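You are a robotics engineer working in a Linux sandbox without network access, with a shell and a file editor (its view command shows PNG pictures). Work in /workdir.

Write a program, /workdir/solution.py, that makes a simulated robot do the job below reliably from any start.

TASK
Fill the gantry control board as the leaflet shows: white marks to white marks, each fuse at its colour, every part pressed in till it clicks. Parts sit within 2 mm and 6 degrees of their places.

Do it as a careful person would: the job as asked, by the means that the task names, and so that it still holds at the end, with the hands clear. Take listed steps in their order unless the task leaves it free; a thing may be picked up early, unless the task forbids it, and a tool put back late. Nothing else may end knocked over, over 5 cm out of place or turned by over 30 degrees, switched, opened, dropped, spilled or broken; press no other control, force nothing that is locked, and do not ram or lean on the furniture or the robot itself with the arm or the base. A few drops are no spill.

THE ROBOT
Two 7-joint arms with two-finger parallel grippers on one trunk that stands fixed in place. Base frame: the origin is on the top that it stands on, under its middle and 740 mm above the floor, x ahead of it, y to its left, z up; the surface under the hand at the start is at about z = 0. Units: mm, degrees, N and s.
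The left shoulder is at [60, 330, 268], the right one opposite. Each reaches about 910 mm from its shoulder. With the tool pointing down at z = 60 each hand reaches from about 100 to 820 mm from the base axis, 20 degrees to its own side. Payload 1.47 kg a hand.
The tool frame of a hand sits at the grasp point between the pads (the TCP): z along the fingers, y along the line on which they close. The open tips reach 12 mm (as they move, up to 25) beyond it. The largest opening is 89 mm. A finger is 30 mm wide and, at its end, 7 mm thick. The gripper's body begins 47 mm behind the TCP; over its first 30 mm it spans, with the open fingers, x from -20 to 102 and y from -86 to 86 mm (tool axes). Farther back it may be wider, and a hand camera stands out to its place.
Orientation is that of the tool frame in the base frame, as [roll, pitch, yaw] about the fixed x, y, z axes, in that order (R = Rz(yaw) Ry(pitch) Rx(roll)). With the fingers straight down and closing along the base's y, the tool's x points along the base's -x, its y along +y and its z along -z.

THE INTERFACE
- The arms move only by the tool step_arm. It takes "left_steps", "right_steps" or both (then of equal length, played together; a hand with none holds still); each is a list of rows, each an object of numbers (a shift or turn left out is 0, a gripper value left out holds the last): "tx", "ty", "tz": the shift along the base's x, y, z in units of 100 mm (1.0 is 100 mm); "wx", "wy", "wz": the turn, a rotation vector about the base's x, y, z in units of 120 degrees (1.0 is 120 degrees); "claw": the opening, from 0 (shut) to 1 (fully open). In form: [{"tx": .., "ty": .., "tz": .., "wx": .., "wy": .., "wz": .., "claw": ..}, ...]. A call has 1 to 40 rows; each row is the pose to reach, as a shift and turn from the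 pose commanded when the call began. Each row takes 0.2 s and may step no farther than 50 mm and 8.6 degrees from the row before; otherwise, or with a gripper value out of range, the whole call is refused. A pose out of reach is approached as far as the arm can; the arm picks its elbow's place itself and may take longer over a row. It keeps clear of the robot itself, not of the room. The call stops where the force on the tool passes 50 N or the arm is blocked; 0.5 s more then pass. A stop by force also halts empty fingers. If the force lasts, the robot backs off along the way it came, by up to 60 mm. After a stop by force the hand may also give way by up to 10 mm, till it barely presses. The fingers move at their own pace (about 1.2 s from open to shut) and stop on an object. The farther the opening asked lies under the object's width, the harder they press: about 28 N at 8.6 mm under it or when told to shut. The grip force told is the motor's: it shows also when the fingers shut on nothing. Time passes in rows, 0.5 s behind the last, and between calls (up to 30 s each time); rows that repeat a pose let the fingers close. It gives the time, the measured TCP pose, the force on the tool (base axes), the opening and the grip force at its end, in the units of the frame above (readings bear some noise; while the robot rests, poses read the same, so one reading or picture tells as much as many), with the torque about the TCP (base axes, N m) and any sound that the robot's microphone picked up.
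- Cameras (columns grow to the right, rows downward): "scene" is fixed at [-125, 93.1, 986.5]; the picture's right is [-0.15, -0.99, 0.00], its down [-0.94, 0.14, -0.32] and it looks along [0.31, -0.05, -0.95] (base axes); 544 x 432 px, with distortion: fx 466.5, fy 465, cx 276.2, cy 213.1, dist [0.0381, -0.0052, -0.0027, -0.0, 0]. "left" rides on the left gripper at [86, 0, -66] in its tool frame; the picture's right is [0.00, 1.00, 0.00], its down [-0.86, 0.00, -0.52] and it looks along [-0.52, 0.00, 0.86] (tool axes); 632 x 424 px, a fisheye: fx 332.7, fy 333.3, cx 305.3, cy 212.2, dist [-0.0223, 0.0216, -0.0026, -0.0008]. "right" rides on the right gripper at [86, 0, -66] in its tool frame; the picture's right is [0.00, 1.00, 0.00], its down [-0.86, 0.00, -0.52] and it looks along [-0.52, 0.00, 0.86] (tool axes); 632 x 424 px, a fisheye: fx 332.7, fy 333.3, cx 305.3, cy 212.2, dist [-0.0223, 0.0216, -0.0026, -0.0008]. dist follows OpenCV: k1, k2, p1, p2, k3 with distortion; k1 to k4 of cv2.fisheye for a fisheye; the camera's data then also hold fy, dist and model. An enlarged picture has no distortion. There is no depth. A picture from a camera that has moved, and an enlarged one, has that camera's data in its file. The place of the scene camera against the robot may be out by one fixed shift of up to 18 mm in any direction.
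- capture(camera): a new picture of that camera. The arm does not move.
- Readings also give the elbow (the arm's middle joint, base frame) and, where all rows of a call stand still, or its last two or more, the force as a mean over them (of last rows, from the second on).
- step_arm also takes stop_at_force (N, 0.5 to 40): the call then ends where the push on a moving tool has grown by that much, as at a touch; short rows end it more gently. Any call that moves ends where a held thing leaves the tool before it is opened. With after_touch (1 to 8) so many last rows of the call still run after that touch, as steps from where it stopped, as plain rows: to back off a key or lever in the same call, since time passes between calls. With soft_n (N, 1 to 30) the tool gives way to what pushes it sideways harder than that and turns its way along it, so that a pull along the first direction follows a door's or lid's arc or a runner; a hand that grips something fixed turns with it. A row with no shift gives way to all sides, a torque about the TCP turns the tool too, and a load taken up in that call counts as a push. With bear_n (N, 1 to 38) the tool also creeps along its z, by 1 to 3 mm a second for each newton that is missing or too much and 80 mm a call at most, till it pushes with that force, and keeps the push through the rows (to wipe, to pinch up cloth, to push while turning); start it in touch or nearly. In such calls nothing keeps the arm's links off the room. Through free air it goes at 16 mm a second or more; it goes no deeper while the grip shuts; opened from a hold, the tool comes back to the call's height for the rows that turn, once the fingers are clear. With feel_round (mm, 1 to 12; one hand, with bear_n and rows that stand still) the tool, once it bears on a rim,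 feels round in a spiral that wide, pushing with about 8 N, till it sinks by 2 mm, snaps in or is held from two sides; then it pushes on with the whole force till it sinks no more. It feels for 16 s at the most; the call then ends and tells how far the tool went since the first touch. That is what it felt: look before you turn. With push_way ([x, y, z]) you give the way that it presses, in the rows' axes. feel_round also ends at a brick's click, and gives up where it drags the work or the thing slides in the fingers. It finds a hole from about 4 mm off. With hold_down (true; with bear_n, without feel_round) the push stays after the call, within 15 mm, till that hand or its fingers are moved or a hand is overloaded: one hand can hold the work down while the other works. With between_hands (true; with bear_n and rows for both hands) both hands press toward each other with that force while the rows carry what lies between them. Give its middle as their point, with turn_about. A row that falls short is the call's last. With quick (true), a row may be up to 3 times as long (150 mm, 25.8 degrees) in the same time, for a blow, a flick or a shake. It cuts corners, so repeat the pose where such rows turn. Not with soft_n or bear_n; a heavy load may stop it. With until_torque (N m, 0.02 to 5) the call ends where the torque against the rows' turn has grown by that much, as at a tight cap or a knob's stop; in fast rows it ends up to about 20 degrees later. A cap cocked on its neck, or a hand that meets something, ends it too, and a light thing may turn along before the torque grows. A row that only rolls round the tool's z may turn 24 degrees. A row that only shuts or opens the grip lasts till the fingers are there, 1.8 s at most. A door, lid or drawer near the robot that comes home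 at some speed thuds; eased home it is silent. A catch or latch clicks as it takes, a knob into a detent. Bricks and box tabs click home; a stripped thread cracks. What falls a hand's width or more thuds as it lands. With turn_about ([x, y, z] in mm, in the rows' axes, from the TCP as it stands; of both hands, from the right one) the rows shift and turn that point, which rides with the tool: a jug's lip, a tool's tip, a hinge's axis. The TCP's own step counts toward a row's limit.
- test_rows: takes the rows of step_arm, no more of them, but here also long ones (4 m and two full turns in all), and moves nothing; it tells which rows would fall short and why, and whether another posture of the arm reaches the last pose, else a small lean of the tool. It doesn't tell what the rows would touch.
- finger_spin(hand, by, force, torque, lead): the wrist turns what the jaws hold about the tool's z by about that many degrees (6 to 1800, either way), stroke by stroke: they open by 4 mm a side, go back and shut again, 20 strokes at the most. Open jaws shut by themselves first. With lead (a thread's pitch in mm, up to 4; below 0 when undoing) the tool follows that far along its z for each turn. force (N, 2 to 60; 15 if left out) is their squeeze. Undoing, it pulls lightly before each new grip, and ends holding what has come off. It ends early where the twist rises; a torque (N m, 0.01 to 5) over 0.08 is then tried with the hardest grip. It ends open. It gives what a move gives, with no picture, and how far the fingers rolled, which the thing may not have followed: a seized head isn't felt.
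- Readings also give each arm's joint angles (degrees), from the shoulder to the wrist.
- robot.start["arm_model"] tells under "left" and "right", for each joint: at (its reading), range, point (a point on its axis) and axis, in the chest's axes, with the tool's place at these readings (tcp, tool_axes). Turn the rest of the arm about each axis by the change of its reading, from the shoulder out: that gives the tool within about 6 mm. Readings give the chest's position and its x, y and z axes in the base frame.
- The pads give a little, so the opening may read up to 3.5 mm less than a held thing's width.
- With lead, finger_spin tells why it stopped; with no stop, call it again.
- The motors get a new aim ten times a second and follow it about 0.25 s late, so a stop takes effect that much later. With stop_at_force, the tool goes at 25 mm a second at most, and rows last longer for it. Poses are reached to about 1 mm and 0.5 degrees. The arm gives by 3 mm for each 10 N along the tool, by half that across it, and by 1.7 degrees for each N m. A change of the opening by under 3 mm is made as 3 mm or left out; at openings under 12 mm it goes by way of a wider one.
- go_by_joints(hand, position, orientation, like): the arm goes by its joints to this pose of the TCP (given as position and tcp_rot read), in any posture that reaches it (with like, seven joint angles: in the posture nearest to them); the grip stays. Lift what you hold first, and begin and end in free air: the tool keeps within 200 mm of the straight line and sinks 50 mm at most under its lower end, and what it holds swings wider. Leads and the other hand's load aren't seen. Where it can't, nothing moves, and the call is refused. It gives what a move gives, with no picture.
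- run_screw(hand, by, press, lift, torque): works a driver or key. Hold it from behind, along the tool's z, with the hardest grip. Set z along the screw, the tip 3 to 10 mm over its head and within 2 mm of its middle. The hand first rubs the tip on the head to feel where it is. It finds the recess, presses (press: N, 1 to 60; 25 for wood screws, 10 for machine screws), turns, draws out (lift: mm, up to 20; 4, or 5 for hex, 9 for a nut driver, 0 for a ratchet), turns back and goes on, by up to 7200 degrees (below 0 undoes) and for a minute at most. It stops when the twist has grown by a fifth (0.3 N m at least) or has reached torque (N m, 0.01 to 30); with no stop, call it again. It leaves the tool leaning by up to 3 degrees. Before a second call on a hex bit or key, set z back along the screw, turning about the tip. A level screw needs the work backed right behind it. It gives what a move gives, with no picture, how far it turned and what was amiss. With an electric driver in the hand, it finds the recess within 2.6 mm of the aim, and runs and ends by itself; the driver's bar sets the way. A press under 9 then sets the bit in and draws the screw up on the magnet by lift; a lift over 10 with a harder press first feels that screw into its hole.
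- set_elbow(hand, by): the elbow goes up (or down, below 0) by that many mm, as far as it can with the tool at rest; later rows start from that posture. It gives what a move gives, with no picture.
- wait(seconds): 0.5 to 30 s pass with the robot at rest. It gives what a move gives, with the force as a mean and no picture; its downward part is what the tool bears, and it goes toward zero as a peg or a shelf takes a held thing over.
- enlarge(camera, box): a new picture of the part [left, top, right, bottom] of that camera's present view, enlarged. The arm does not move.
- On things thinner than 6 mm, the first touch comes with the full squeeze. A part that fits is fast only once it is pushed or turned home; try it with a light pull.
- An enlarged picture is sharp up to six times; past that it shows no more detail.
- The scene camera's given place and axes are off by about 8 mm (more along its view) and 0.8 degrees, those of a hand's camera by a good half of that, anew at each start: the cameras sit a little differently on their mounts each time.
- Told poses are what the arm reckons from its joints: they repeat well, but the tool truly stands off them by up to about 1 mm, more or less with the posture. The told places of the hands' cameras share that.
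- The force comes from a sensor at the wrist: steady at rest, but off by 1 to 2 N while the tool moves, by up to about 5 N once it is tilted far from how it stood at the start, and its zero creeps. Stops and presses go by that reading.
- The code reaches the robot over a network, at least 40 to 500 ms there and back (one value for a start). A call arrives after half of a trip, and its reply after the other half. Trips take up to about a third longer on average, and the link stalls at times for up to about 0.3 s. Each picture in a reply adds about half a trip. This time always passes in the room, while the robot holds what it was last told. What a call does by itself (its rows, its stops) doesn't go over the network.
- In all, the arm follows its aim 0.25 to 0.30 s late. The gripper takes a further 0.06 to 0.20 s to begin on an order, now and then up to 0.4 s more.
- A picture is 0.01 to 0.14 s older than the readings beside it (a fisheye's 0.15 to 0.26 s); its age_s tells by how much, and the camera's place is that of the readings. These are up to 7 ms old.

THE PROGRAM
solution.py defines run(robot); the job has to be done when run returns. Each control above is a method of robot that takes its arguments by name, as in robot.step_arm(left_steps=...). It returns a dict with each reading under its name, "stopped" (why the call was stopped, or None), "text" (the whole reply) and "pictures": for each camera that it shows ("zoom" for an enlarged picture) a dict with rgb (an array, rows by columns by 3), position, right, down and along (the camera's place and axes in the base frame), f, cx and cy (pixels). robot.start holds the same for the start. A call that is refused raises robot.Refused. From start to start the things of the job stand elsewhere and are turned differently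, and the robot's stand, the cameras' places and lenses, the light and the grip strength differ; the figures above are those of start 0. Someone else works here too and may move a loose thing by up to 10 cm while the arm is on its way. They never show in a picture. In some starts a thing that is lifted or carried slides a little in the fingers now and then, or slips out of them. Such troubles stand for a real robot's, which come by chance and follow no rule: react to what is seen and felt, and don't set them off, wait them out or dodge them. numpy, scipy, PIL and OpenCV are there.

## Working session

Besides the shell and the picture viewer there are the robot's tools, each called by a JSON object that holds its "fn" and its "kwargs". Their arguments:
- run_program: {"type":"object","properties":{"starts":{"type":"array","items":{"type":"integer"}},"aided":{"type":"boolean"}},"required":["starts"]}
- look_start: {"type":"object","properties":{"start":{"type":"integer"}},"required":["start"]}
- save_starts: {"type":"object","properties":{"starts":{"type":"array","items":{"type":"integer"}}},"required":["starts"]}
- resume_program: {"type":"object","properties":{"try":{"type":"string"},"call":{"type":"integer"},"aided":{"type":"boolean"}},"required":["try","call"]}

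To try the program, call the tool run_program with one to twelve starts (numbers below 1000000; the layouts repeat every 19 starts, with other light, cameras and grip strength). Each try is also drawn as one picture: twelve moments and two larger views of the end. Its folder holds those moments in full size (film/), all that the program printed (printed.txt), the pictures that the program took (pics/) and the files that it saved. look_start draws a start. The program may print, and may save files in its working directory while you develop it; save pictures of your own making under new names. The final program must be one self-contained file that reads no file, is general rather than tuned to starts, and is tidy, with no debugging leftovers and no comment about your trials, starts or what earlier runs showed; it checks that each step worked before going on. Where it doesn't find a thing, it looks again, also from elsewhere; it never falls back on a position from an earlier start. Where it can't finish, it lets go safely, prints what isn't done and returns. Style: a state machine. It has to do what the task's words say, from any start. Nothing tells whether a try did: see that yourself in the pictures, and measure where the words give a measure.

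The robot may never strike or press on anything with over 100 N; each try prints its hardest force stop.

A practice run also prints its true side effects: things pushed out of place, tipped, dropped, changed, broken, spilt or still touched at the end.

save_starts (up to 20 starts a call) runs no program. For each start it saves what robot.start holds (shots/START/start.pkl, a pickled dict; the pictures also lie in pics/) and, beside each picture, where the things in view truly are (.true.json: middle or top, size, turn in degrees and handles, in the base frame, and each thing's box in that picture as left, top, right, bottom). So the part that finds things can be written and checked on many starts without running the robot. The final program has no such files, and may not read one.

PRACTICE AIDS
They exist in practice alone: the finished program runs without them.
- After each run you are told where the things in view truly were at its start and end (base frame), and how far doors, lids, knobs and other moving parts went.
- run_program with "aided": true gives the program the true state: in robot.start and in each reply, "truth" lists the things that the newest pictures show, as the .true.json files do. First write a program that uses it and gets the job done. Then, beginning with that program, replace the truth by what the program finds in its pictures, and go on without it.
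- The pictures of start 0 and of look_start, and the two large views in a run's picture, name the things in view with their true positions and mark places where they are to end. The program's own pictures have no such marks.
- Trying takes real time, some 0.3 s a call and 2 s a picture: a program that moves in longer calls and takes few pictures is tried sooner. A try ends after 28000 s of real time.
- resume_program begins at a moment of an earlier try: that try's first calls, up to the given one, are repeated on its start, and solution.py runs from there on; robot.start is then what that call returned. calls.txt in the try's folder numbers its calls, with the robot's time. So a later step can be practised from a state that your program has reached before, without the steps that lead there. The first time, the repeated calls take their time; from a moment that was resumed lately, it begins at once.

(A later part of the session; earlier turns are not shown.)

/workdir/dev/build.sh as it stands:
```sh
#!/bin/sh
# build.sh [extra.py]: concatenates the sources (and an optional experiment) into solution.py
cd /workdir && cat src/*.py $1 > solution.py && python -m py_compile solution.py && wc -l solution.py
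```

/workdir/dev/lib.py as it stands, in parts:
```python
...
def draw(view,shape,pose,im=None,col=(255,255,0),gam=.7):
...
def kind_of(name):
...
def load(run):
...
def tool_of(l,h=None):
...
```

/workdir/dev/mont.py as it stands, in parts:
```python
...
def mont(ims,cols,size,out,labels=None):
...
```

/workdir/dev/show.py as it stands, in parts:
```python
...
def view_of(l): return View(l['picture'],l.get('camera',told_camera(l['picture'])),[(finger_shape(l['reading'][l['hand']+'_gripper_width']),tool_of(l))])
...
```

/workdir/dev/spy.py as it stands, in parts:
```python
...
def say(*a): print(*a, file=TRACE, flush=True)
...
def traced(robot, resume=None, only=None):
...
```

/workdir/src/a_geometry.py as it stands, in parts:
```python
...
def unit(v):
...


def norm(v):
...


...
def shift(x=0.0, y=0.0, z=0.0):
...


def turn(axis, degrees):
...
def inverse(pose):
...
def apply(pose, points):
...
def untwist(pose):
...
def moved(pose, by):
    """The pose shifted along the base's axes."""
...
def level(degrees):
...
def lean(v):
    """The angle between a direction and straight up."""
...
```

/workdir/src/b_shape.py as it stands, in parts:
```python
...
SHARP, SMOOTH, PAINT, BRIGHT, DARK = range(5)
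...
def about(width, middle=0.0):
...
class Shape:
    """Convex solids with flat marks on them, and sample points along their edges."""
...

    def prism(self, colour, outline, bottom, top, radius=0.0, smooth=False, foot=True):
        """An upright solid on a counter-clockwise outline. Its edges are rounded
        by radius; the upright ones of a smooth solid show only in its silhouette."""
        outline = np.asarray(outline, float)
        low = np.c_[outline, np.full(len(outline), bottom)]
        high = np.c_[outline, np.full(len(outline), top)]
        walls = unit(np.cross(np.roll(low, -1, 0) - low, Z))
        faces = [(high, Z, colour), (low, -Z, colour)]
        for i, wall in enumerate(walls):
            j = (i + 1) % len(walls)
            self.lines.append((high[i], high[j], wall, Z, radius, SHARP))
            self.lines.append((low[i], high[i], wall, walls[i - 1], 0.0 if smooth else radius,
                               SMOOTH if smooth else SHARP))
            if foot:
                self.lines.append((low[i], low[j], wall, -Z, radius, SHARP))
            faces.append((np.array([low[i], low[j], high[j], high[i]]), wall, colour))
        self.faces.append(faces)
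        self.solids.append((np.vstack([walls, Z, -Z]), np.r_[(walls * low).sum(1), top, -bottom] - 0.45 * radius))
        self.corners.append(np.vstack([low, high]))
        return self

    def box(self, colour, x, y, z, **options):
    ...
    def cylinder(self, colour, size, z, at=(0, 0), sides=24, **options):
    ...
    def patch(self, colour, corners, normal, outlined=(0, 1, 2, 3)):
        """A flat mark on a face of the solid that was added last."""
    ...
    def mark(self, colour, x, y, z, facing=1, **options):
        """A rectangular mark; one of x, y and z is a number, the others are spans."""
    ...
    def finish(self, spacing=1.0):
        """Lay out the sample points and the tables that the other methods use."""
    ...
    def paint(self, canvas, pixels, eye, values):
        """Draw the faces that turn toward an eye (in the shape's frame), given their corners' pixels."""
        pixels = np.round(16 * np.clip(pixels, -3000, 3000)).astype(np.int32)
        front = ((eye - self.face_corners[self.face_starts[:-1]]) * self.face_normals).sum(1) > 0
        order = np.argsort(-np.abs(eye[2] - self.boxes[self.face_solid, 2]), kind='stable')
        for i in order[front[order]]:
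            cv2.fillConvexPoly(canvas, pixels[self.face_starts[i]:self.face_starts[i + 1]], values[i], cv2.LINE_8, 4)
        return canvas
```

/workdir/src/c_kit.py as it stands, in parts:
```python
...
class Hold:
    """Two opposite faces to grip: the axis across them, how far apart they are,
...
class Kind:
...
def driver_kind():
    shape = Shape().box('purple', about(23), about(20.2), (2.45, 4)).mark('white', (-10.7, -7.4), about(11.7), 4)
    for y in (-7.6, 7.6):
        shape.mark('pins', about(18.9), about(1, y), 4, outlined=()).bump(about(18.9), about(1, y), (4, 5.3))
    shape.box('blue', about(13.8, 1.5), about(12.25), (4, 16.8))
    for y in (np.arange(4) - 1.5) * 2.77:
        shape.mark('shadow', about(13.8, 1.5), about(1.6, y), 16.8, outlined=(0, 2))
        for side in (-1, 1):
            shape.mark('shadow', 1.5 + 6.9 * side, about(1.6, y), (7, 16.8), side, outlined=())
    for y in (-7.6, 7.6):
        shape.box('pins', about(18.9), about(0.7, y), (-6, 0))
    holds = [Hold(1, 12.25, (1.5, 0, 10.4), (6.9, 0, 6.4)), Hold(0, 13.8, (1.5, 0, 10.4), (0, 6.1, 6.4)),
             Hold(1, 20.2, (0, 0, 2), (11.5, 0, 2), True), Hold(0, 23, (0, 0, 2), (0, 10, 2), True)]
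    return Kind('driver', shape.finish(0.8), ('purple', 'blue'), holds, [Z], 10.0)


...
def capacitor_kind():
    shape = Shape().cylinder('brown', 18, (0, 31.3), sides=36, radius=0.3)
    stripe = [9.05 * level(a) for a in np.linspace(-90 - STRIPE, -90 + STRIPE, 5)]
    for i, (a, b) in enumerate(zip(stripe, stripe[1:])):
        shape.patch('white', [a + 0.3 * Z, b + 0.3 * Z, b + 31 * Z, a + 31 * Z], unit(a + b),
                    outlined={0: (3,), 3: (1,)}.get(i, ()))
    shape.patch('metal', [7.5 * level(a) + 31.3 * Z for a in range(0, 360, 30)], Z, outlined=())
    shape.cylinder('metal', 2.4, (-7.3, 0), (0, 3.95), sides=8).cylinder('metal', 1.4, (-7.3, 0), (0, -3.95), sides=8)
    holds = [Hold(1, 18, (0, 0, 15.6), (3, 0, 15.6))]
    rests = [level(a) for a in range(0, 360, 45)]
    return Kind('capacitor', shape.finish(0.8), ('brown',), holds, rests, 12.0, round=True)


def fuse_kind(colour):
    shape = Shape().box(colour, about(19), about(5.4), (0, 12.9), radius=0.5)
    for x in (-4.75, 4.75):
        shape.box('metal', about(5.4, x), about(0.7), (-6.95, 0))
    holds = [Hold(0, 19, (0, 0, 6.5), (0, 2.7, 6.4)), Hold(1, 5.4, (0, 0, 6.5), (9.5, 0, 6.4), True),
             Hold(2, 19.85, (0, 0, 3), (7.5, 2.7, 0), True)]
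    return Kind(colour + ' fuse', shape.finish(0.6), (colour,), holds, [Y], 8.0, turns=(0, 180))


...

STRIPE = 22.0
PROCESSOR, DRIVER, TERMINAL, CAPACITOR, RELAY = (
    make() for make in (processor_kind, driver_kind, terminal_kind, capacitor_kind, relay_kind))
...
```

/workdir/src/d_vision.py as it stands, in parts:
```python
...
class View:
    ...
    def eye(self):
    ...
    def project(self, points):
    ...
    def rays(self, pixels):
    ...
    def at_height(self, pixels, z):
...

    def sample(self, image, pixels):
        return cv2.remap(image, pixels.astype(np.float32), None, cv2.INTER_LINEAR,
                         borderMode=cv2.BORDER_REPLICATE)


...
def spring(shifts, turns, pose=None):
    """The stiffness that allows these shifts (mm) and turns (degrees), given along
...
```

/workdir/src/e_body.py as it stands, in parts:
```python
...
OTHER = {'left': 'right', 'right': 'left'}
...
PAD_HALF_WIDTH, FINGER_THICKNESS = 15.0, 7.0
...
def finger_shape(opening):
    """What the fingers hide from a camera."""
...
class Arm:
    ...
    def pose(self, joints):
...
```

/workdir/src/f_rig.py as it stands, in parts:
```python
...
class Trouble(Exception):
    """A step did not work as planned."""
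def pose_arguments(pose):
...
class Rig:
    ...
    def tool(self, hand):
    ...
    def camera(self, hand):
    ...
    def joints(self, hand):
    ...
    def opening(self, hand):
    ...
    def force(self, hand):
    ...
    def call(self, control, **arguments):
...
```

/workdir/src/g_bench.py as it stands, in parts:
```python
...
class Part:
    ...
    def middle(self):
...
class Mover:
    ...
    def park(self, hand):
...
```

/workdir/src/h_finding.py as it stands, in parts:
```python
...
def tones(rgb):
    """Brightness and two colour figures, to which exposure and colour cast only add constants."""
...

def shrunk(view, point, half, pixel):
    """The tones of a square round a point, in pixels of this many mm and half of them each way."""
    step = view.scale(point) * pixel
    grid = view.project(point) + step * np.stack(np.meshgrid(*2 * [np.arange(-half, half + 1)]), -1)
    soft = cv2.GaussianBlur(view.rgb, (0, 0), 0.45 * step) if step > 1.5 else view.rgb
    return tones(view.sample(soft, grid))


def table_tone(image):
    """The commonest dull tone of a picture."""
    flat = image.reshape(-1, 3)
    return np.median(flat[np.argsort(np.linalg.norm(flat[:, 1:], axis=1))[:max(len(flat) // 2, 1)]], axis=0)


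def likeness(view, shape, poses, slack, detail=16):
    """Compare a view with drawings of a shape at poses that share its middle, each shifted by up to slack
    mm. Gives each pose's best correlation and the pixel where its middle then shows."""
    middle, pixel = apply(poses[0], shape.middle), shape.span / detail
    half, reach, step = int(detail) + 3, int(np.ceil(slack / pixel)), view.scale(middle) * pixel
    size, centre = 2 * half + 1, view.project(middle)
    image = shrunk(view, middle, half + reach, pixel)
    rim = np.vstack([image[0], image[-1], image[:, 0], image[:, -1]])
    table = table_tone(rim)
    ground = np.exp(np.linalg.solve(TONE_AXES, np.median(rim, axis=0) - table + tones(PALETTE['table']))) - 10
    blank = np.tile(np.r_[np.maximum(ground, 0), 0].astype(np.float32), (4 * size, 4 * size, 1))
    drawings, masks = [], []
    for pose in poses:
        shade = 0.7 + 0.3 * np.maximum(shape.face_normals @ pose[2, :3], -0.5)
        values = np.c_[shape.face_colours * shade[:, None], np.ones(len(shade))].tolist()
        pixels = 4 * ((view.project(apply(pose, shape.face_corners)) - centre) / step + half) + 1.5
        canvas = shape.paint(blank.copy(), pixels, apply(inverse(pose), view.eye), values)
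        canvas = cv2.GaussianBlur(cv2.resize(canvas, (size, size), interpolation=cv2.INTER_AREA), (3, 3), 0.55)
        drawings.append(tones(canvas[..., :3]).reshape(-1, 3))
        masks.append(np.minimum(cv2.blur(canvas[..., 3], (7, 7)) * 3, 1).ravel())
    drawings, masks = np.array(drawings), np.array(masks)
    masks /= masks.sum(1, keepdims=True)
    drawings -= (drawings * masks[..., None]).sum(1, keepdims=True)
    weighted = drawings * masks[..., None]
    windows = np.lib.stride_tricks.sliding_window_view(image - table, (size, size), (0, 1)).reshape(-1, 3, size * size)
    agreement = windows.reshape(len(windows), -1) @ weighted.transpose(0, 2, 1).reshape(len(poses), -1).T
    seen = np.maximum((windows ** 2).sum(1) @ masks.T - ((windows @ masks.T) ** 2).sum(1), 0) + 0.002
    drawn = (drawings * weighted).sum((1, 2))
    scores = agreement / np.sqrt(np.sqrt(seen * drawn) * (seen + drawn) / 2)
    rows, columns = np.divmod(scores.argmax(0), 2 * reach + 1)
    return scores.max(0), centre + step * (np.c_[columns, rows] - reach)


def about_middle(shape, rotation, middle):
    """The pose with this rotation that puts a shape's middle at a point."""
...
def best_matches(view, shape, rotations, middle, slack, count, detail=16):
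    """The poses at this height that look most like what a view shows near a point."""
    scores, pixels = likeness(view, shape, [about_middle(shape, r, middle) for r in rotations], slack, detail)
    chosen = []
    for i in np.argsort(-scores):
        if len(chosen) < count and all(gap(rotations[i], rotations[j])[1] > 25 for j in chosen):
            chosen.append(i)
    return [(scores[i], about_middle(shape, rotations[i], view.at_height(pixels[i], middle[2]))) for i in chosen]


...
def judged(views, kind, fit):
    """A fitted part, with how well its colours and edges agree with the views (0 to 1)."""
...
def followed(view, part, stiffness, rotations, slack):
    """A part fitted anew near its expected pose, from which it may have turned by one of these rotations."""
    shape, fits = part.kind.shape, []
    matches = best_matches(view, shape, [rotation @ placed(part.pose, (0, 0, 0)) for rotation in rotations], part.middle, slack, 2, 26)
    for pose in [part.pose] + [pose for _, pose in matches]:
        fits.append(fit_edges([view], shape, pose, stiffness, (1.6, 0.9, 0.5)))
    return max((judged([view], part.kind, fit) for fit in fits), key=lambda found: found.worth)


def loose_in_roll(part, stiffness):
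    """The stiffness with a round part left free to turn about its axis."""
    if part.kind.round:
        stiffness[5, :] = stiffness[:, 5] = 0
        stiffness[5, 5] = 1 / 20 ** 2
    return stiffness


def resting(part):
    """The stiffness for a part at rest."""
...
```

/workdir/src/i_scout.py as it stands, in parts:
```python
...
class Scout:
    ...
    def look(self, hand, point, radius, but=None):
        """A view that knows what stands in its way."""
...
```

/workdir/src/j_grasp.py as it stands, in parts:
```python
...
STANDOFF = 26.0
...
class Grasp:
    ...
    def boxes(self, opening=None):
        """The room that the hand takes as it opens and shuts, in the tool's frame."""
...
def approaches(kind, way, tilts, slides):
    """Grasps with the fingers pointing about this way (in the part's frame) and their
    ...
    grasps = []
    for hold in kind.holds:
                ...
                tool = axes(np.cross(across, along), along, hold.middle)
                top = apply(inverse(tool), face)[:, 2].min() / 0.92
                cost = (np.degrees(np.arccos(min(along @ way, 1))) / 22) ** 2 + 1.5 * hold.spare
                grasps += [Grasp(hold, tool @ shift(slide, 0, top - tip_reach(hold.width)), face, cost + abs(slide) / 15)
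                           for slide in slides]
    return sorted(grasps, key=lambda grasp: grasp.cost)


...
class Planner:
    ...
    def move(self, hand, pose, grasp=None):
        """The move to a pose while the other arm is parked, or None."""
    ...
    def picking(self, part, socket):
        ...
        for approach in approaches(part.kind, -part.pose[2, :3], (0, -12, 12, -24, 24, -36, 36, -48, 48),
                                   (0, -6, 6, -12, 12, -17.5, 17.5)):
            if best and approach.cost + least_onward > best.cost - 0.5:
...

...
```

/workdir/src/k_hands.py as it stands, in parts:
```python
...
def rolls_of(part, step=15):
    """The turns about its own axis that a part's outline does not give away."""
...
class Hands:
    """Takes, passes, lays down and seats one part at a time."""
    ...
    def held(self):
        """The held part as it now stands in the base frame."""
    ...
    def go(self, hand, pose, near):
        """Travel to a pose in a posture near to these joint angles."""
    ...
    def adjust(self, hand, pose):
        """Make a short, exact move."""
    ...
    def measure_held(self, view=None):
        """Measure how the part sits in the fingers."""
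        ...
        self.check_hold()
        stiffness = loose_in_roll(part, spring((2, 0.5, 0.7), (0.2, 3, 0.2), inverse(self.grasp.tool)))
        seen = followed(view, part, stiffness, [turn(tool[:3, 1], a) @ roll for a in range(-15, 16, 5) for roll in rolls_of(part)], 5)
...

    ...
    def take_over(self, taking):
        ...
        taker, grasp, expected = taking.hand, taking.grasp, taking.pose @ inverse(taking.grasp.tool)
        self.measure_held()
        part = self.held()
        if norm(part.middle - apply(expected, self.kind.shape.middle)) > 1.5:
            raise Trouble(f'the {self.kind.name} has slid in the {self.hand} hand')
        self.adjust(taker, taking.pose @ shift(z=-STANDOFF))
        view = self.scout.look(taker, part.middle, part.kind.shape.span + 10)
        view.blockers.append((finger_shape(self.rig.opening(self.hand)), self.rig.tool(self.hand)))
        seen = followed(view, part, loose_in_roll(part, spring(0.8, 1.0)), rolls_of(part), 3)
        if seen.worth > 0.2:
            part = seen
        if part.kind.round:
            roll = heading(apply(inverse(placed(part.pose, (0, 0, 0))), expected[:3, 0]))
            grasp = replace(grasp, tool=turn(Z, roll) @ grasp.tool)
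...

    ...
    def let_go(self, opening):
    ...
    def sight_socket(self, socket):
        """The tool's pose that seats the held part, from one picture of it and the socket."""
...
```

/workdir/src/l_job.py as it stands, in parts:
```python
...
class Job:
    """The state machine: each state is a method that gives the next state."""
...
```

View /workdir/viz/a.png

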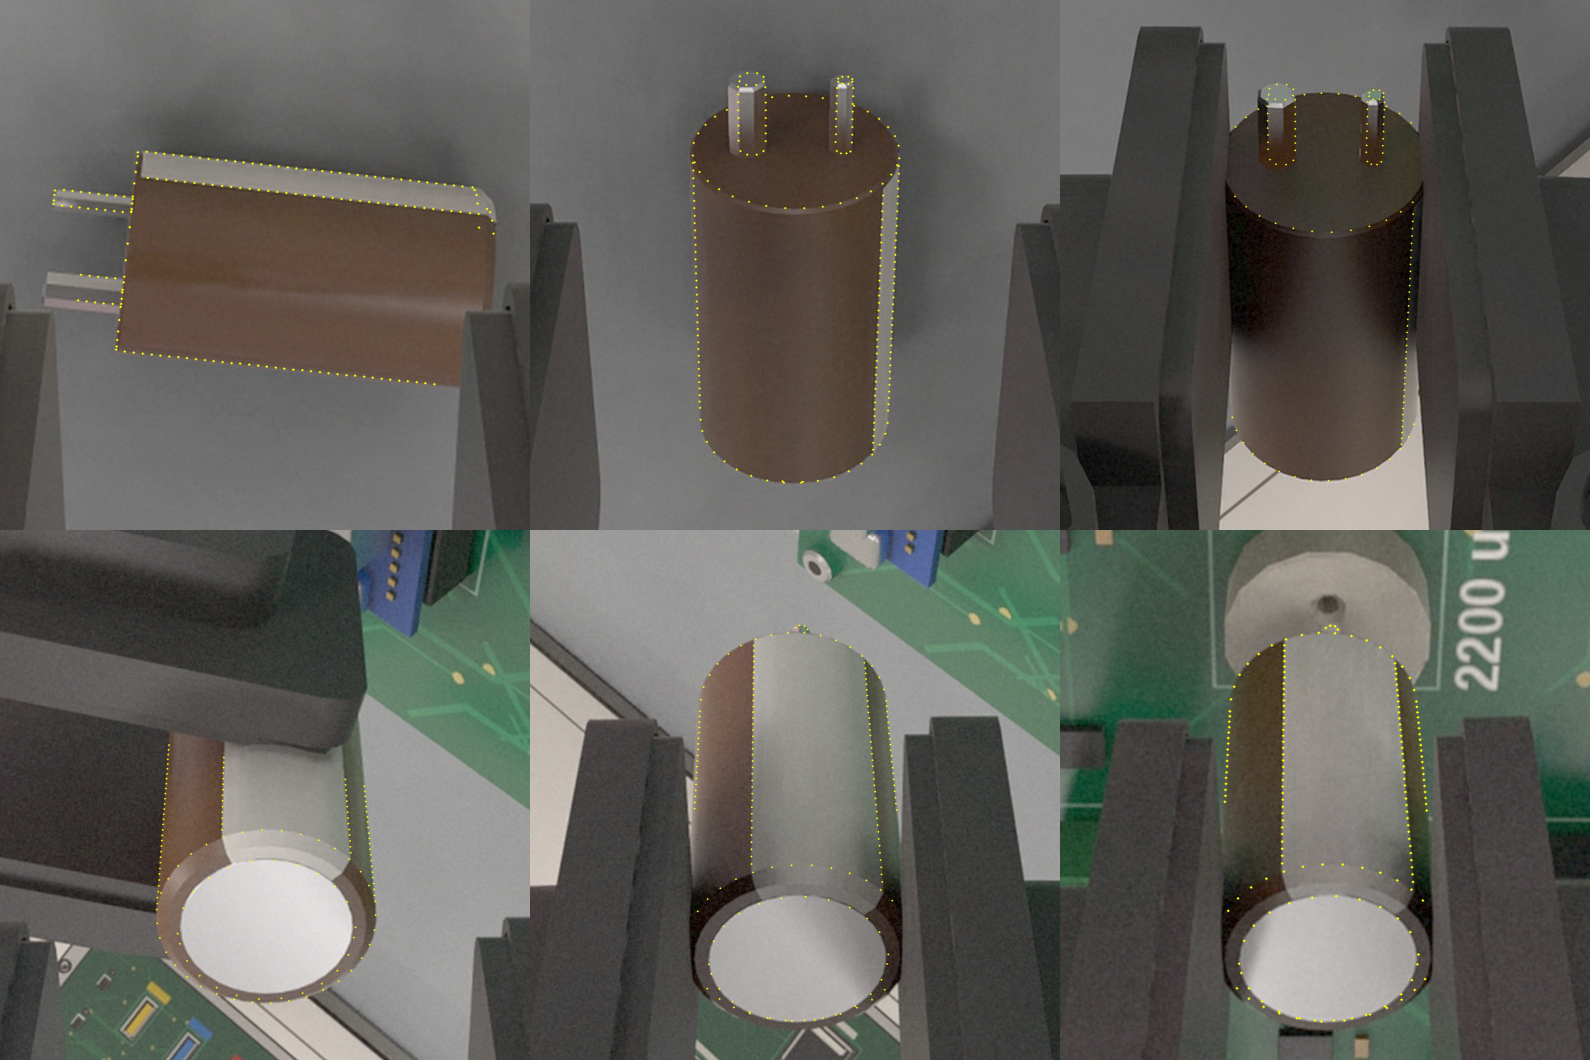

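```bash
cd /workdir; python - <<'E'
import re
def sub(f,a,b,n=1):
    s=open(f).read(); assert a in s,(f,a); open(f,'w').write(s.replace(a,b) if n==0 else s.replace(a,b,n))
sub('src/b_shape.py','''radius=0.0, smooth=False, foot=True):
        """An upright solid on a counter-clockwise outline. Its edges are rounded
        by radius; the upright ones of a smooth solid show only in its silhouette."""''','''radius=0.0, smooth=False, foot=True):
        """An upright solid on a counter-clockwise outline. Its edges are rounded by radius; a smooth
        solid has a sharp foot, and upright edges that show only in its silhouette."""''')
sub('src/b_shape.py','''            self.lines.append((low[i], high[i], wall, walls[i - 1], 0.0 if smooth else radius,
                               SMOOTH if smooth else SHARP))
            if foot:
                self.lines.append((low[i], low[j], wall, -Z, radius, SHARP))''','''            self.lines.append((low[i], high[i] - smooth * radius * Z, wall, walls[i - 1], lower_radius,
                               SMOOTH if smooth else SHARP))
            if foot:
                self.lines.append((low[i], low[j], wall, -Z, lower_radius, SHARP))''')
sub('src/b_shape.py','''        faces = [(high, Z, colour), (low, -Z, colour)]''','''        faces, lower_radius = [(high, Z, colour), (low, -Z, colour)], 0.0 if smooth else radius''')
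sub('src/b_shape.py','''        self.solids.append((np.vstack([walls, Z, -Z]), np.r_[(walls * low).sum(1), top, -bottom] - 0.45 * radius))''',
'''        self.solids.append((np.vstack([walls, Z, -Z]),
                            np.r_[(walls * low).sum(1), top, -bottom] - 0.45 * np.r_[[lower_radius] * len(walls), radius, lower_radius]))''')
sub('src/b_shape.py','''        order = np.argsort(-np.abs(eye[2] - self.boxes[self.face_solid, 2]), kind='stable')''',
'''        away = np.abs(eye[2] - self.boxes[:, 2]) + 0.01 * np.linalg.norm(eye - self.boxes[:, :3], axis=1)
        order = np.argsort(-away[self.face_solid], kind='stable')''')
s=open('src/c_kit.py').read()
a=s.index("    shape.box('blue', about(13.8, 1.5)"); b=s.index("    for y in (-7.6, 7.6):\n        shape.box('pins', about(18.9)")
s=s[:a]+'''    shape.box('blue', about(13.8, 1.5), about(12.25), (4, 6.5)).mark('shadow', about(13.8, 1.5), about(12), 6.5, outlined=())
    for y in (np.arange(5) - 2) * 2.77:
        shape.box('blue', about(13.8, 1.5), about(1.17, y), (6.5, 16.8), foot=False)
        for side in (-1, 1):
            if side * y < 5:
                shape.mark('shadow', about(13.8, 1.5), y + 0.585 * side, (6.5, 16.8), side, outlined=())
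'''+s[b:]
a=s.index("    shape = Shape().cylinder('brown'"); b=s.index("def fuse_kind")
s=s[:a]+'''    shape = Shape().cylinder('brown', 18, (0, 32), sides=36, radius=1.8)
    stripe = [9.12 * level(a) for a in np.linspace(-126, -54, 7)]
    for i, (a, b) in enumerate(zip(stripe, stripe[1:])):
        shape.patch('white', [a + 0.3 * Z, b + 0.3 * Z, b + 30.4 * Z, a + 30.4 * Z], unit(a + b),
                    outlined={0: (3,), 5: (1,)}.get(i, ()))
    shape.patch('metal', [7.25 * level(a) + 32 * Z for a in range(0, 360, 12)], Z, outlined=range(30))
    shape.cylinder('metal', 3.0, (-7, 0), (0, 4), sides=8).cylinder('metal', 1.8, (-7, 0), (0, -4), sides=8)
    holds = [Hold(1, 18, (0, 0, 15.5), (3, 0, 15.5))]
    rests = [level(a) for a in range(0, 360, 45)]
    return Kind('capacitor', shape.finish(0.8), ('brown',), holds, rests, 17.0, round=True)


'''+s[b:]
s=s.replace("STRIPE = 22.0\n","").replace("Hold(1, 5.4, (0, 0, 6.5), (9.5, 0, 6.4), True)","Hold(1, 5.4, (0, 0, 6.5), (9.5, 0, 6.4))")
open('src/c_kit.py','w').write(s)
sub('src/h_finding.py','''    return max((judged([view], part.kind, fit) for fit in fits), key=lambda found: found.worth)


def loose''','''
    def likelihood(found):
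        astray = (found.middle - part.middle) @ part.pose[:3, :3]
        return found.worth * np.exp(-astray @ stiffness[:3, :3] @ astray / 50)

    return max((judged([view], part.kind, fit) for fit in fits), key=likelihood)


def loose''')
sub('src/k_hands.py','spring((2, 0.5, 0.7), (0.2, 3, 0.2)','spring((1.5, 0.4, 1.2), (0.2, 3, 0.2)')
sub('src/j_grasp.py','(0, -6, 6, -12, 12, -17.5, 17.5)','(0, -6, 6, -12, 12, -17.5, 17.5, -22, 22)')
sub('src/j_grasp.py','''                top = apply(inverse(tool), face)[:, 2].min() / 0.92
''','''                side_reach, _, top = apply(inverse(tool), face).min(0) / 0.92
''')
sub('src/j_grasp.py',"for slide in slides]","for slide in slides if abs(slide) + side_reach < PAD_HALF_WIDTH - 2]")
E
cat > dev/t_follow.py <<'E'
"""re-runs the in-hand fits of a run's log with the present models"""
from show import *
L=load(sys.argv[1]); I=list(eval(sys.argv[2])); ims=[]
for i in I:
    l=L[i]; v=view_of(l); n,p0,p1,w=l['fits'][0]; k=kind_of(n); part=Part(k,p0); tool=tool_of(l); t=time.time()
    if l['tag'][0]=='approach': r=followed(v,part,resting(part),[turn(Z,q+a) for q in (0,90,180,270) for a in range(-12,13,4)],7)
    else: r=followed(v,part,loose_in_roll(part,spring((1.5,.4,1.2),(.2,3,.2),inverse(tool)@p0)),[turn(tool[:3,1],a)@roll for a in range(-15,16,5) for roll in rolls_of(part)],5)
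    print(i,n,f'{w:.2f} -> {r.worth:.2f}',apply(inverse(tool),r.middle),'was',apply(inverse(tool),Part(k,p1).middle),'from',apply(inverse(tool),part.middle),untwist(inverse(p0)@r.pose)[3:],f'{time.time()-t:.1f}s')
    ims.append(draw(v,k.shape,r.pose))
mont(ims,min(4,len(ims)),400,'/workdir/viz/a.png',[str(i) for i in I])
E
cd dev; python t_follow.py 021_start4 '5,6,7,10,11,12,50,51,52,54,55,56'
```

```text
5 driver 0.48 -> 0.67 [ 0.45  0.5  51.15] was [ 0.43  0.52 51.19] from [-1.06  0.07 51.94] [0.13 0.12 0.14] 0.2s
6 driver 0.20 -> 0.50 [-0.55  0.1  25.29] was [-0.94  0.2  25.93] from [-0.7   0.   25.69] [0.11 0.91 0.05] 0.1s
7 driver 0.12 -> 0.23 [-0.23  0.04 25.03] was [ 5.12  4.24 26.39] from [-0.94  0.   26.13] [0.06 0.88 0.04] 0.1s
10 driver 0.81 -> 0.79 [ 0.01 -1.5  51.91] was [-0.03 -1.5  51.97] from [-0.39 -1.55 52.51] [-0.17  0.31  0.11] 0.1s
11 driver 0.53 -> 0.52 [ 0.83 -1.54 25.67] was [ 0.78 -1.51 25.7 ] from [ 0.55 -1.6  26.17] [ 0.46 -0.02 -0.01] 0.1s
12 driver 0.55 -> 0.55 [ 0.64 -1.48 25.89] was [ 0.66 -1.48 25.85] from [ 0.78 -1.5  25.9 ] [0.67 0.01 0.01] 0.1s
50 capacitor 0.68 -> 0.71 [-8.94 -0.09 46.32] was [-9.02 -0.04 46.56] from [-8.77 -0.23 46.45] [ -0.02  -0.07 -13.29] 0.1s
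51 capacitor 0.23 -> 0.25 [-8.22  0.06 19.14] was [-8.77  0.12 19.96] from [-8.76 -0.06 20.15] [  0.19   0.82 -12.36] 0.3s
52 capacitor 0.18 -> 0.16 [-7.87  0.1  18.92] was [-8.47  0.12 19.74] from [-8.73  0.   19.75] [ -0.    -0.26 -13.23] 15.7s
54 capacitor 0.35 -> 0.41 [-5.37 -0.36 38.43] was [-3.86 -0.34 36.24] from [ 0.41  0.15 34.31] [ 0.08 -1.51 52.43] 0.6s
55 capacitor 0.25 -> 0.43 [-5.29 -0.4  38.27] was [-3.8  -0.45 36.79] from [-3.95  0.   36.26] [  1.03  -0.59 -13.67] 0.7s
56 capacitor 0.25 -> 0.39 [-4.66 -0.45 37.52] was [-4.45 -0.44 37.42] from [-3.8  -0.   36.79] [  1.03  -0.4  -12.73] 0.3s
```

View /workdir/viz/a.png

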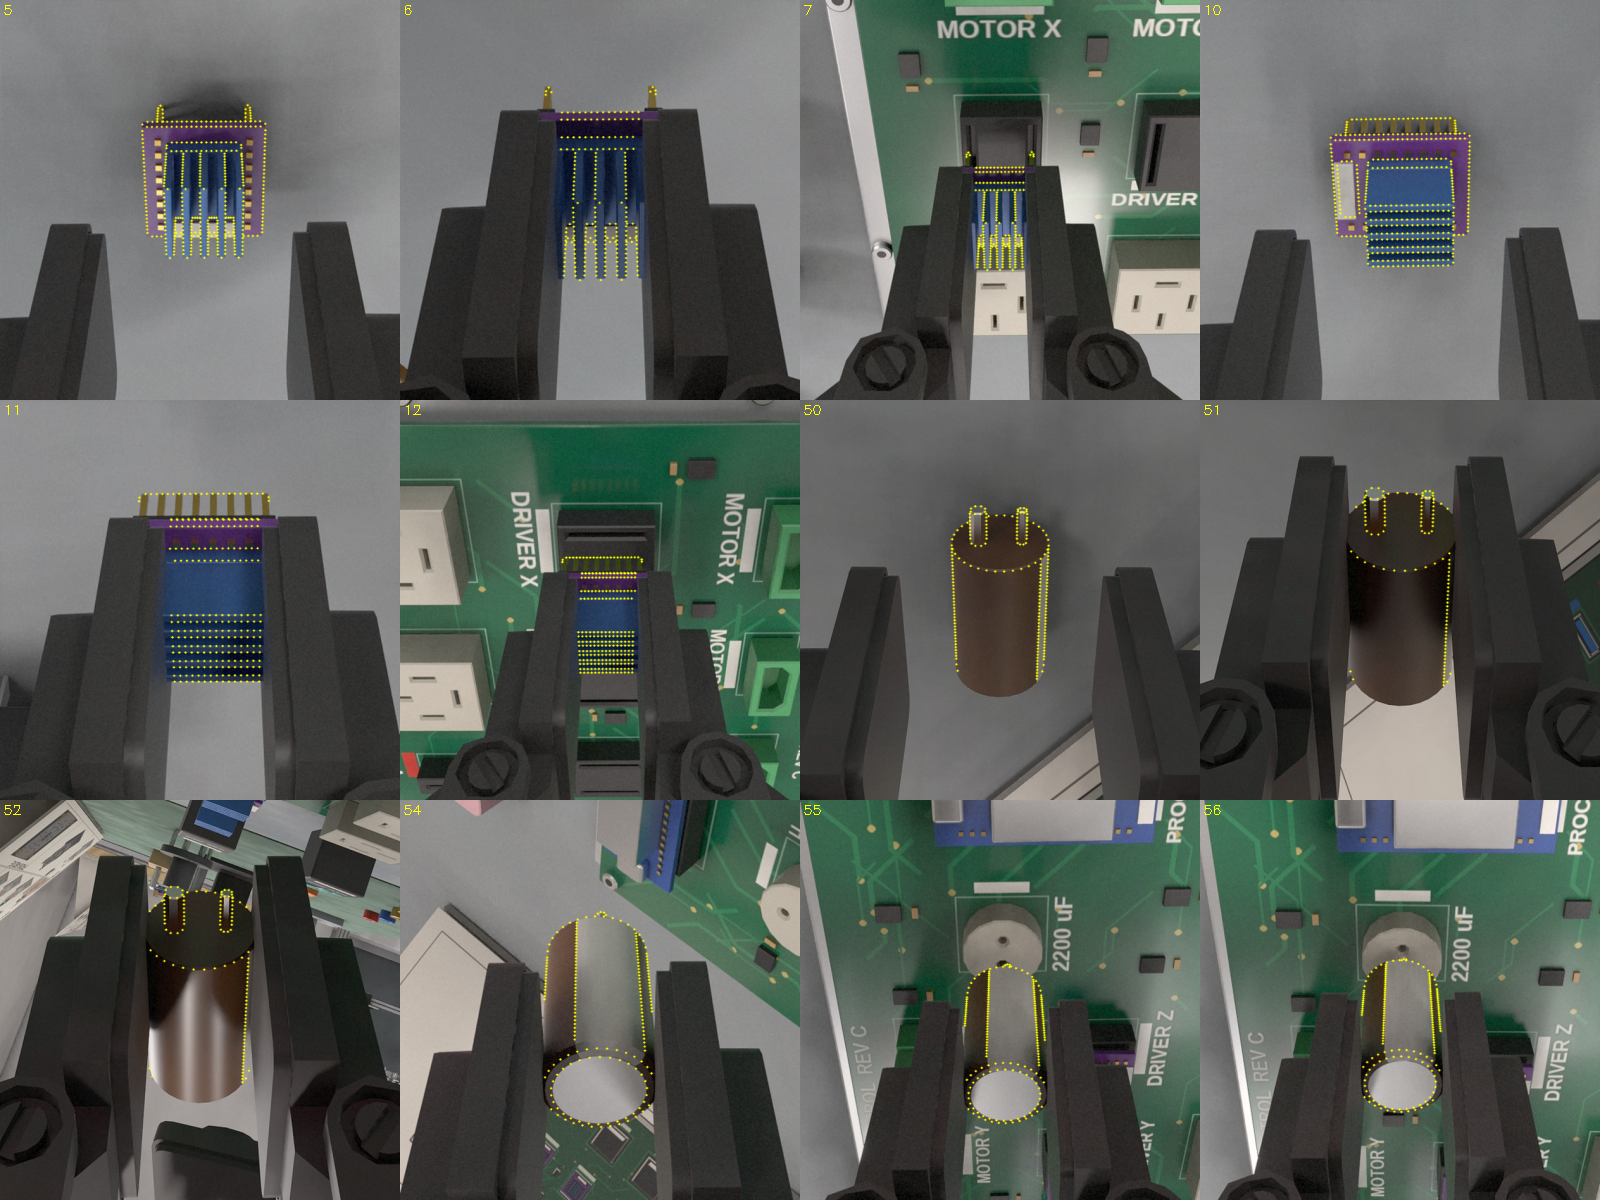

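```bash
cd /workdir; cat > dev/ed.py <<'E'
def sub(f,a,b,n=1):
    f='/workdir/'+f; s=open(f).read(); assert a in s,(f,a); open(f,'w').write(s.replace(a,b) if n==0 else s.replace(a,b,n))
def between(f,a,b,new):
    f='/workdir/'+f; s=open(f).read(); i=s.index(a); j=s.index(b,i) if b else len(s); open(f,'w').write(s[:i]+new+s[j:])
E
cd dev; python - <<'E'
from ed import *
sub('src/b_shape.py','''        self.solids.append((np.vstack([walls, Z, -Z]),
                            np.r_[(walls * low).sum(1), top, -bottom] - 0.45 * np.r_[[lower_radius] * len(walls), radius, lower_radius]))''',
'''        limits = np.r_[(walls * low).sum(1), top - smooth * radius, -bottom]
        self.solids.append((np.vstack([walls, Z, -Z]), limits - 0.45 * lower_radius))''')
between('src/h_finding.py','def shrunk(','def table_tone','''def shrunk(view, point, half, pixel):
    """The tones of a square round a point, in pixels of this many mm and half of them each
    way, and a mask that is 0 where the view ends or something known stands in front."""
    step, centre = view.scale(point) * pixel, view.project(point)
    grid = centre + step * np.stack(np.meshgrid(*2 * [np.arange(-half, half + 1)]), -1)
    soft = cv2.GaussianBlur(view.rgb, (0, 0), 0.45 * step) if step > 1.5 else view.rgb
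    clear = ((grid >= 0) & (grid <= view.size - 1)).all(2).astype(np.float32)
    for outline in view.outlines_before(point):
        cv2.fillConvexPoly(clear, cv2.convexHull(np.round((outline - centre) / step + half).astype(np.int32)), 0)
    return tones(view.sample(soft, grid)), clear


''')
between('src/h_finding.py','    image = shrunk(view','    table = table_tone(rim)','''    image, clear = shrunk(view, middle, half + reach, pixel)
    outside = clear > 0
    outside[2:-2, 2:-2] = False
    rim = image[outside] if outside.any() else image[0]
''')
between('src/h_finding.py','    drawings, masks = np.array(drawings)','    rows, columns = np.divmod','''    scores = correlations(image - table, clear, np.array(drawings), np.array(masks))
''')
sub('src/h_finding.py','def likeness(','''def correlations(image, clear, drawings, masks):
    """How well each drawing agrees, inside its mask, with each window of an image where that is clear."""
    size = (int(np.sqrt(masks.shape[1])),) * 2
    masks = masks / masks.sum(1, keepdims=True)
    weighted = drawings.transpose(0, 2, 1) * masks[:, None]

    def windows(values):
        return np.lib.stride_tricks.sliding_window_view(values, size, (0, 1)).reshape(-1, masks.shape[1])

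    seen, valid = windows(image * clear[..., None]), np.ones_like(masks[:1]) if clear.all() else windows(clear)
    share = valid @ masks.T + 1e-6
    seen_mean = (seen @ masks.T).reshape(-1, 3, len(masks)) / share[:, None]
    drawn_mean = (valid @ weighted.reshape(-1, masks.shape[1]).T).reshape(len(valid), -1, 3).transpose(0, 2, 1) / share[:, None]
    agreement = seen.reshape(len(seen) // 3, -1) @ weighted.reshape(len(masks), -1).T / share - (seen_mean * drawn_mean).sum(1)
    seen_spread = np.maximum(windows((image ** 2).sum(2) * clear) @ masks.T / share - (seen_mean ** 2).sum(1), 0) + 0.002
    drawn_spread = np.maximum(valid @ ((drawings ** 2).sum(2) * masks).T / share - (drawn_mean ** 2).sum(1), 0) + 1e-4
    scale = np.sqrt(np.sqrt(seen_spread * drawn_spread) * (seen_spread + drawn_spread) / 2)
    return agreement / scale * np.sqrt(np.minimum(share / 0.6, 1))


def likeness(''')
sub('src/d_vision.py','''    def sample(self''','''    def outlines_before(self, point):
        """The pixels of the corners of each known solid that is nearer than a point."""
        ray, distance = unit(point - self.eye), norm(point - self.eye)
        for shape, pose in self.blockers:
            if norm(np.cross(apply(pose, shape.middle) - self.eye, ray)) < shape.span + 0.3 * distance:
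                for corners in (apply(pose, corners) for corners in shape.corners):
                    if norm(corners.mean(0) - self.eye) < distance and ((corners - self.eye) @ self.camera[:3, 2]).min() > 5:
                        yield self.project(corners)

    def sample(self''')
E
python t_follow.py 021_start4 '5,6,7,10,11,12,28,29,36,37,50,51,52,54,55,56,122,123,125,126,207,214'; cat t_bench.py
```

```text
5 driver 0.48 -> 0.67 [ 0.45  0.5  51.15] was [ 0.43  0.52 51.19] from [-1.06  0.07 51.94] [0.13 0.12 0.14] 0.2s
6 driver 0.20 -> 0.55 [-0.55  0.1  25.29] was [-0.94  0.2  25.93] from [-0.7   0.   25.69] [0.11 0.91 0.05] 0.1s
7 driver 0.12 -> 0.37 [-0.23  0.04 25.03] was [ 5.12  4.24 26.39] from [-0.94  0.   26.13] [0.06 0.88 0.04] 0.1s
10 driver 0.81 -> 0.79 [ 0.01 -1.5  51.91] was [-0.03 -1.5  51.97] from [-0.39 -1.55 52.51] [-0.17  0.31  0.11] 0.1s
11 driver 0.53 -> 0.64 [ 0.83 -1.54 25.67] was [ 0.78 -1.51 25.7 ] from [ 0.55 -1.6  26.17] [ 0.46 -0.02 -0.01] 0.0s
12 driver 0.55 -> 0.56 [ 0.64 -1.48 25.89] was [ 0.66 -1.48 25.85] from [ 0.78 -1.5  25.9 ] [0.67 0.01 0.01] 0.1s
28 terminal block 0.38 -> 0.45 [-0.39 -0.02 25.64] was [-0.4  -0.02 25.65] from [-0.53 -0.01 25.58] [-0.08  0.16  0.08] 0.1s
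29 terminal block 0.27 -> 0.21 [-0.42 -0.06 25.51] was [-0.65 -0.06 25.72] from [-0.3   0.   25.95] [-0.68  0.1   0.07] 0.0s
36 terminal block 0.37 -> 0.67 [-14.39   0.07  25.65] was [-14.38   0.07  25.65] from [-13.83  -0.1   25.53] [-0.07 -0.07  0.04] 0.0s
37 terminal block 0.18 -> 0.30 [-14.17   0.08  25.51] was [-14.22   0.08  25.57] from [-14.52   0.    25.82] [-0.06 -0.97  0.05] 15.3s
50 capacitor 0.68 -> 0.72 [-8.89 -0.1  46.21] was [-9.02 -0.04 46.56] from [-8.77 -0.23 46.45] [ -0.03   0.01 -13.27] 0.1s
51 capacitor 0.23 -> 0.38 [-8.43  0.07 19.45] was [-8.77  0.12 19.96] from [-8.76 -0.06 20.15] [  0.14   0.6  -12.62] 0.3s
52 capacitor 0.18 -> 0.24 [-8.06  0.09 19.21] was [-8.47  0.12 19.74] from [-8.73  0.   19.75] [ -0.03  -0.4  -13.65] 18.5s
54 capacitor 0.35 -> 0.61 [-5.37 -0.36 38.43] was [-3.86 -0.34 36.24] from [ 0.41  0.15 34.31] [ 0.08 -1.51 52.44] 0.2s
55 capacitor 0.25 -> 0.65 [-5.29 -0.4  38.27] was [-3.8  -0.45 36.79] from [-3.95  0.   36.26] [  1.03  -0.59 -13.67] 0.2s
56 capacitor 0.25 -> 0.62 [-4.32 -0.47 37.11] was [-4.45 -0.44 37.42] from [-3.8  -0.   36.79] [  1.    -0.39 -13.  ] 0.4s
122 yellow fuse 0.49 -> 0.74 [-15.43  -0.06  23.36] was [-15.27  -0.04  23.19] from [-14.13  -0.14  23.05] [-0.25  0.17 -0.16] 0.1s
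123 yellow fuse 0.30 -> 0.25 [-15.46  -0.04  23.27] was [-15.51  -0.04  23.32] from [-15.31  -0.1   23.39] [ 0.71  0.15 -0.12] 13.6s
125 yellow fuse 0.62 -> 0.66 [ 0.47  0.08 26.84] was [ 0.34  0.08 26.99] from [ 0.37  0.   27.19] [-0.93  0.02  0.02] 0.1s
126 yellow fuse 0.66 -> 0.56 [ 0.35 -0.02 27.16] was [ 0.4  -0.01 27.09] from [ 0.41  0.   26.91] [-0.79  0.02  0.04] 0.1s
207 red fuse 0.21 -> 0.20 [-14.94  -0.31  22.58] was [-15.06  -0.32  22.69] from [-15.14  -0.    22.81] [ 0.63  0.09 -0.05] 14.5s
214 relay 0.53 -> 0.67 [ 0.7  -0.   27.36] was [ 0.75 -0.   27.28] from [ 0.24 -0.1  27.98] [0.07 0.12 0.06] 0.1s
from lib import *
def report(run,s):
    b=pickle.load(open(f'/workdir/runs/{run}/bench.pkl','rb')); T=truth(s)
    print('==',run,'board',b['board'][:3,3],round(heading(b['board'][:3,0]),2),[ (t['centre'],t.get('turn')) for t in T if 'board' in t['name']][:1])
    for h in HANDS: print(h,untwist(b['corr'][h]))
    L=list(b['loose']); 
    for k,t in true_parts(s):
        c=np.array(t['centre']); m=[(n,p,w) for n,p,w in L if n==k.name and norm((apply(p,k.shape.middle)-c)[:2])<15]
        r=[x for x in b['res'] if x[0]==k.name and norm((apply(x[1],k.shape.middle)-c)[:2])<15]
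        print(f'{k.name:15s}',c,t.get('size'),t.get('turn'),'MISSING' if not m else f'{apply(m[0][1],k.shape.middle)-c} w{m[0][2]:.2f}', '' if not r else (r[0][3] and f'| {apply(r[0][3][0],k.shape.middle)-c} up {r[0][3][0][2,:3]} w{r[0][3][1]:.2f}'))
if __name__=='__main__':
    for a in sys.argv[1:]: report(a,int(a.split('start')[1]))
```

```bash
cd /workdir/dev; python - <<'E'
from ed import *
sub('src/h_finding.py','''    return [(scores[i], about_middle(shape, rotations[i], view.at_height(pixels[i], middle[2]))) for i in chosen]''',
'''    if lean(view.eye - middle) < 60:
        places = view.at_height(pixels, middle[2])
    else:
        places = view.eye + unit(view.rays(pixels)) * norm(middle - view.eye)
    return [(scores[i], about_middle(shape, rotations[i], places[i])) for i in chosen]''')
sub('src/h_finding.py','The poses at this height that look most like what a view shows near a point.','The poses that look most like what a view shows near a point; seen from above, they keep its height.')
between('src/k_hands.py','        self.measure_held()\n        part = self.held()','        if part.kind.round:\n            roll','''        self.adjust(taker, taking.pose @ shift(z=-STANDOFF))
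        part = self.held()
        view = self.scout.look(taker, part.middle, part.kind.shape.span + 10)
        view.blockers.append((finger_shape(self.rig.opening(self.hand)), self.rig.tool(self.hand)))
        part = followed(view, part, loose_in_roll(part, spring(1.0, 2.0)), rolls_of(part), 5)
        if part.worth < 0.15 or norm(part.middle - apply(expected, self.kind.shape.middle)) > 3.0:
            raise Trouble(f'the {self.kind.name} has slid in the {self.hand} hand')
''')
E
cat > x_scan.py <<'E'
DATA=[]
def insert(self, socket, move):
    hand, pins, rig = self.hand, -self.kind.shape.low[2], self.rig
    self.mover.park(OTHER[hand])
    self.go(hand, moved(move.pose, (pins + 10) * Z), move.joints)
    goal = self.sight_socket(socket)
    self.adjust(hand, moved(goal, (pins + 4) * Z))
    goal = self.sight_socket(socket)
    ray = unit(apply(self.held().pose, (0, 0, -pins)) - rig.camera(hand)[:3, 3])
    def dab(off, below, label):
        t0 = rig.reading['time']
        self.adjust(hand, moved(goal, np.r_[off, pins + 1.5]))
        a = (rig.tool(hand) - goal)[:3, 3] - np.r_[off, pins + 1.5]; f0 = rig.force(hand)
        for b in np.atleast_1d(below):
            rig.call('go_by_joints', hand=hand, like=rig.joints(hand).tolist(), **pose_arguments(moved(goal, np.r_[off, pins - b])))
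            p = (rig.tool(hand) - goal)[:3, 3] - np.r_[off, pins]; f = rig.force(hand) - f0
            say(f'   dab {label} off {np.array(off)} below {b} air {a} at {p} F {f}')
            DATA.append((socket.name, hand, off, b, a, p, f, rig.joints(hand), goal))
        self.adjust(hand, moved(goal, np.r_[off, pins + 1.5]))
        return p, f
    p, f = dab((2.5, 2.3), (1, 2, 3), 'flat')
    say('   ray', ray)
    for axis in (0, 1):
        for o in (-1.6, -1.1, -.55, 0, .55, 1.1, 1.6):
            dab(tuple(np.eye(2)[axis] * o), 2.2, 'scan')
    goal2 = self.sight_socket(socket); say('   goal moved', untwist(inverse(goal) @ goal2))
    self.adjust(hand, moved(goal, (pins + 1.5) * Z))
    clicks = rig.clicks
    for b in np.arange(2, 19, 2.0):
        rig.call('go_by_joints', hand=hand, like=rig.joints(hand).tolist(), **pose_arguments(moved(goal, (pins - b) * Z)))
        say(f'   push below {b} at {(rig.tool(hand) - goal)[:3, 3] - pins * Z} F {rig.force(hand)} {rig.reading.get("heard")} turn {untwist(inverse(goal) @ rig.tool(hand))[3:]}')
        if rig.clicks > clicks or rig.force(hand)[2] > 26: break
    rig.aim[hand] = rig.tool(hand); self.adjust(hand, rig.tool(hand))
    say(f'   eased at {(rig.tool(hand) - goal)[:3, 3]} F {rig.force(hand)}')
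    pickle.dump(DATA, open('data.pkl', 'wb'))
    return self.let_go(self.grasp.hold.width + 7)
Hands.insert = insert
Job.MOST_TOURS = 1; Job.MOST_STATES = 14; Job.HOME = 2
def run(robot): traced(robot, resume=('019_start4', 75), only=['PROCESSOR', 'DRIVER X', 'MOTOR X', '2200 uF', '20 A', '15 A', 'RELAY A'])
E
cd ..; cat > dev/x.sh <<'E'
#!/bin/sh
cd /workdir; cat dev/spy.py dev/$1.py > /tmp/x.py; dev/build.sh /tmp/x.py
E
chmod +x dev/x.sh; dev/x.sh x_scan
```

```text
2304 solution.py
```

{"fn": "resume_program", "kwargs": {"try": "019_start4", "call": 75}}

```text
start 4: the program ran to its end; ended at 653 s after 542 calls; force stops 0; side effects: none; picture: runs/022_start4/film.png
truly, at the start (base frame, mm): purple stepper driver middle [368.0, 275.0, 12.0], turned -123.0 degrees; green terminal block middle [449.0, -266.0, 12.0], turned 97.0 degrees; purple stepper driver middle [424.0, 258.0, 12.0], turned 77.0 degrees; green terminal block middle [403.0, -23.0, 7.0], turned 89.0 degrees; purple stepper driver middle [167.0, 234.0, 12.0], turned 119.0 degrees; green terminal block middle [426.0, -159.0, 12.0], turned -113.0 degrees; red fuse middle [132.0, 13.0, 3.0], turned 177.0 degrees; blue fuse middle [246.0, -140.0, 3.0], turned 121.0 degrees; yellow fuse middle [153.0, -71.0, 3.0], turned -120.0 degrees; black relay middle [301.0, 215.0, 18.0], turned 177.0 degrees; black relay middle [239.0, 209.0, 18.0], turned -5.0 degrees; blue processor module middle [483.0, 329.0, 10.0], turned 140.0 degrees; brown capacitor middle [438.0, -80.0, 9.0], turned 39.0 degrees; control board leaflet middle [577.0, 33.0, 133.0], turned -90.0 degrees; pink parts holder middle [335.0, -195.0, 8.0], turned -90.0 degrees; dark output flange middle [302.0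, 550.0, 26.0], turned -80.0 degrees
truly, at the end (base frame, mm): purple stepper driver middle [301.0, 125.0, 26.0], turned -90.0 degrees; green terminal block middle [351.0, 125.0, 26.0], turned -90.0 degrees; purple stepper driver middle [424.0, 258.0, 12.0], turned 77.0 degrees; green terminal block middle [403.0, -23.0, 7.0], turned 89.0 degrees; purple stepper driver middle [167.0, 234.0, 12.0], turned 119.0 degrees; green terminal block middle [426.0, -159.0, 12.0], turned -113.0 degrees; red fuse middle [132.0, 13.0, 3.0], turned 177.0 degrees; blue fuse middle [375.0, 311.0, 3.0], turned 120.0 degrees; yellow fuse middle [292.0, 289.0, 3.0], turned 90.0 degrees; black relay middle [301.0, 215.0, 18.0], turned 177.0 degrees; black relay middle [247.0, 128.0, 32.0], turned -90.0 degrees; blue processor module middle [317.0, -58.0, 24.0], turned -89.0 degrees; brown capacitor middle [327.0, -14.0, 34.0], turned -90.0 degrees; pink puzzle piece middle [340.0, -475.0, 16.0], turned 176.0 degrees; dark output flange middle [302.0, 550.0, 26.0], turned -80.0 degrees; white puzzle piece middle [380.0, -368.0, 16.0], turned 96.0 degrees
20 A: the yellow fuse does not show in the right hand as it should.
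20 A: the yellow fuse does not show in the right hand as it should.
20 A: the yellow fuse does not show in the right hand as it should.
15 A: the blue fuse does not show in the left hand as it should.
15 A: the blue fuse does not show in the left hand as it should.
15 A: the blue fuse does not show in the left hand as it should.
Not done: DRIVER Y, DRIVER Z, MOTOR Y, MOTOR Z, 20 A, 15 A, 10 A, RELAY B
time 653.3 real 802 seated 5
```

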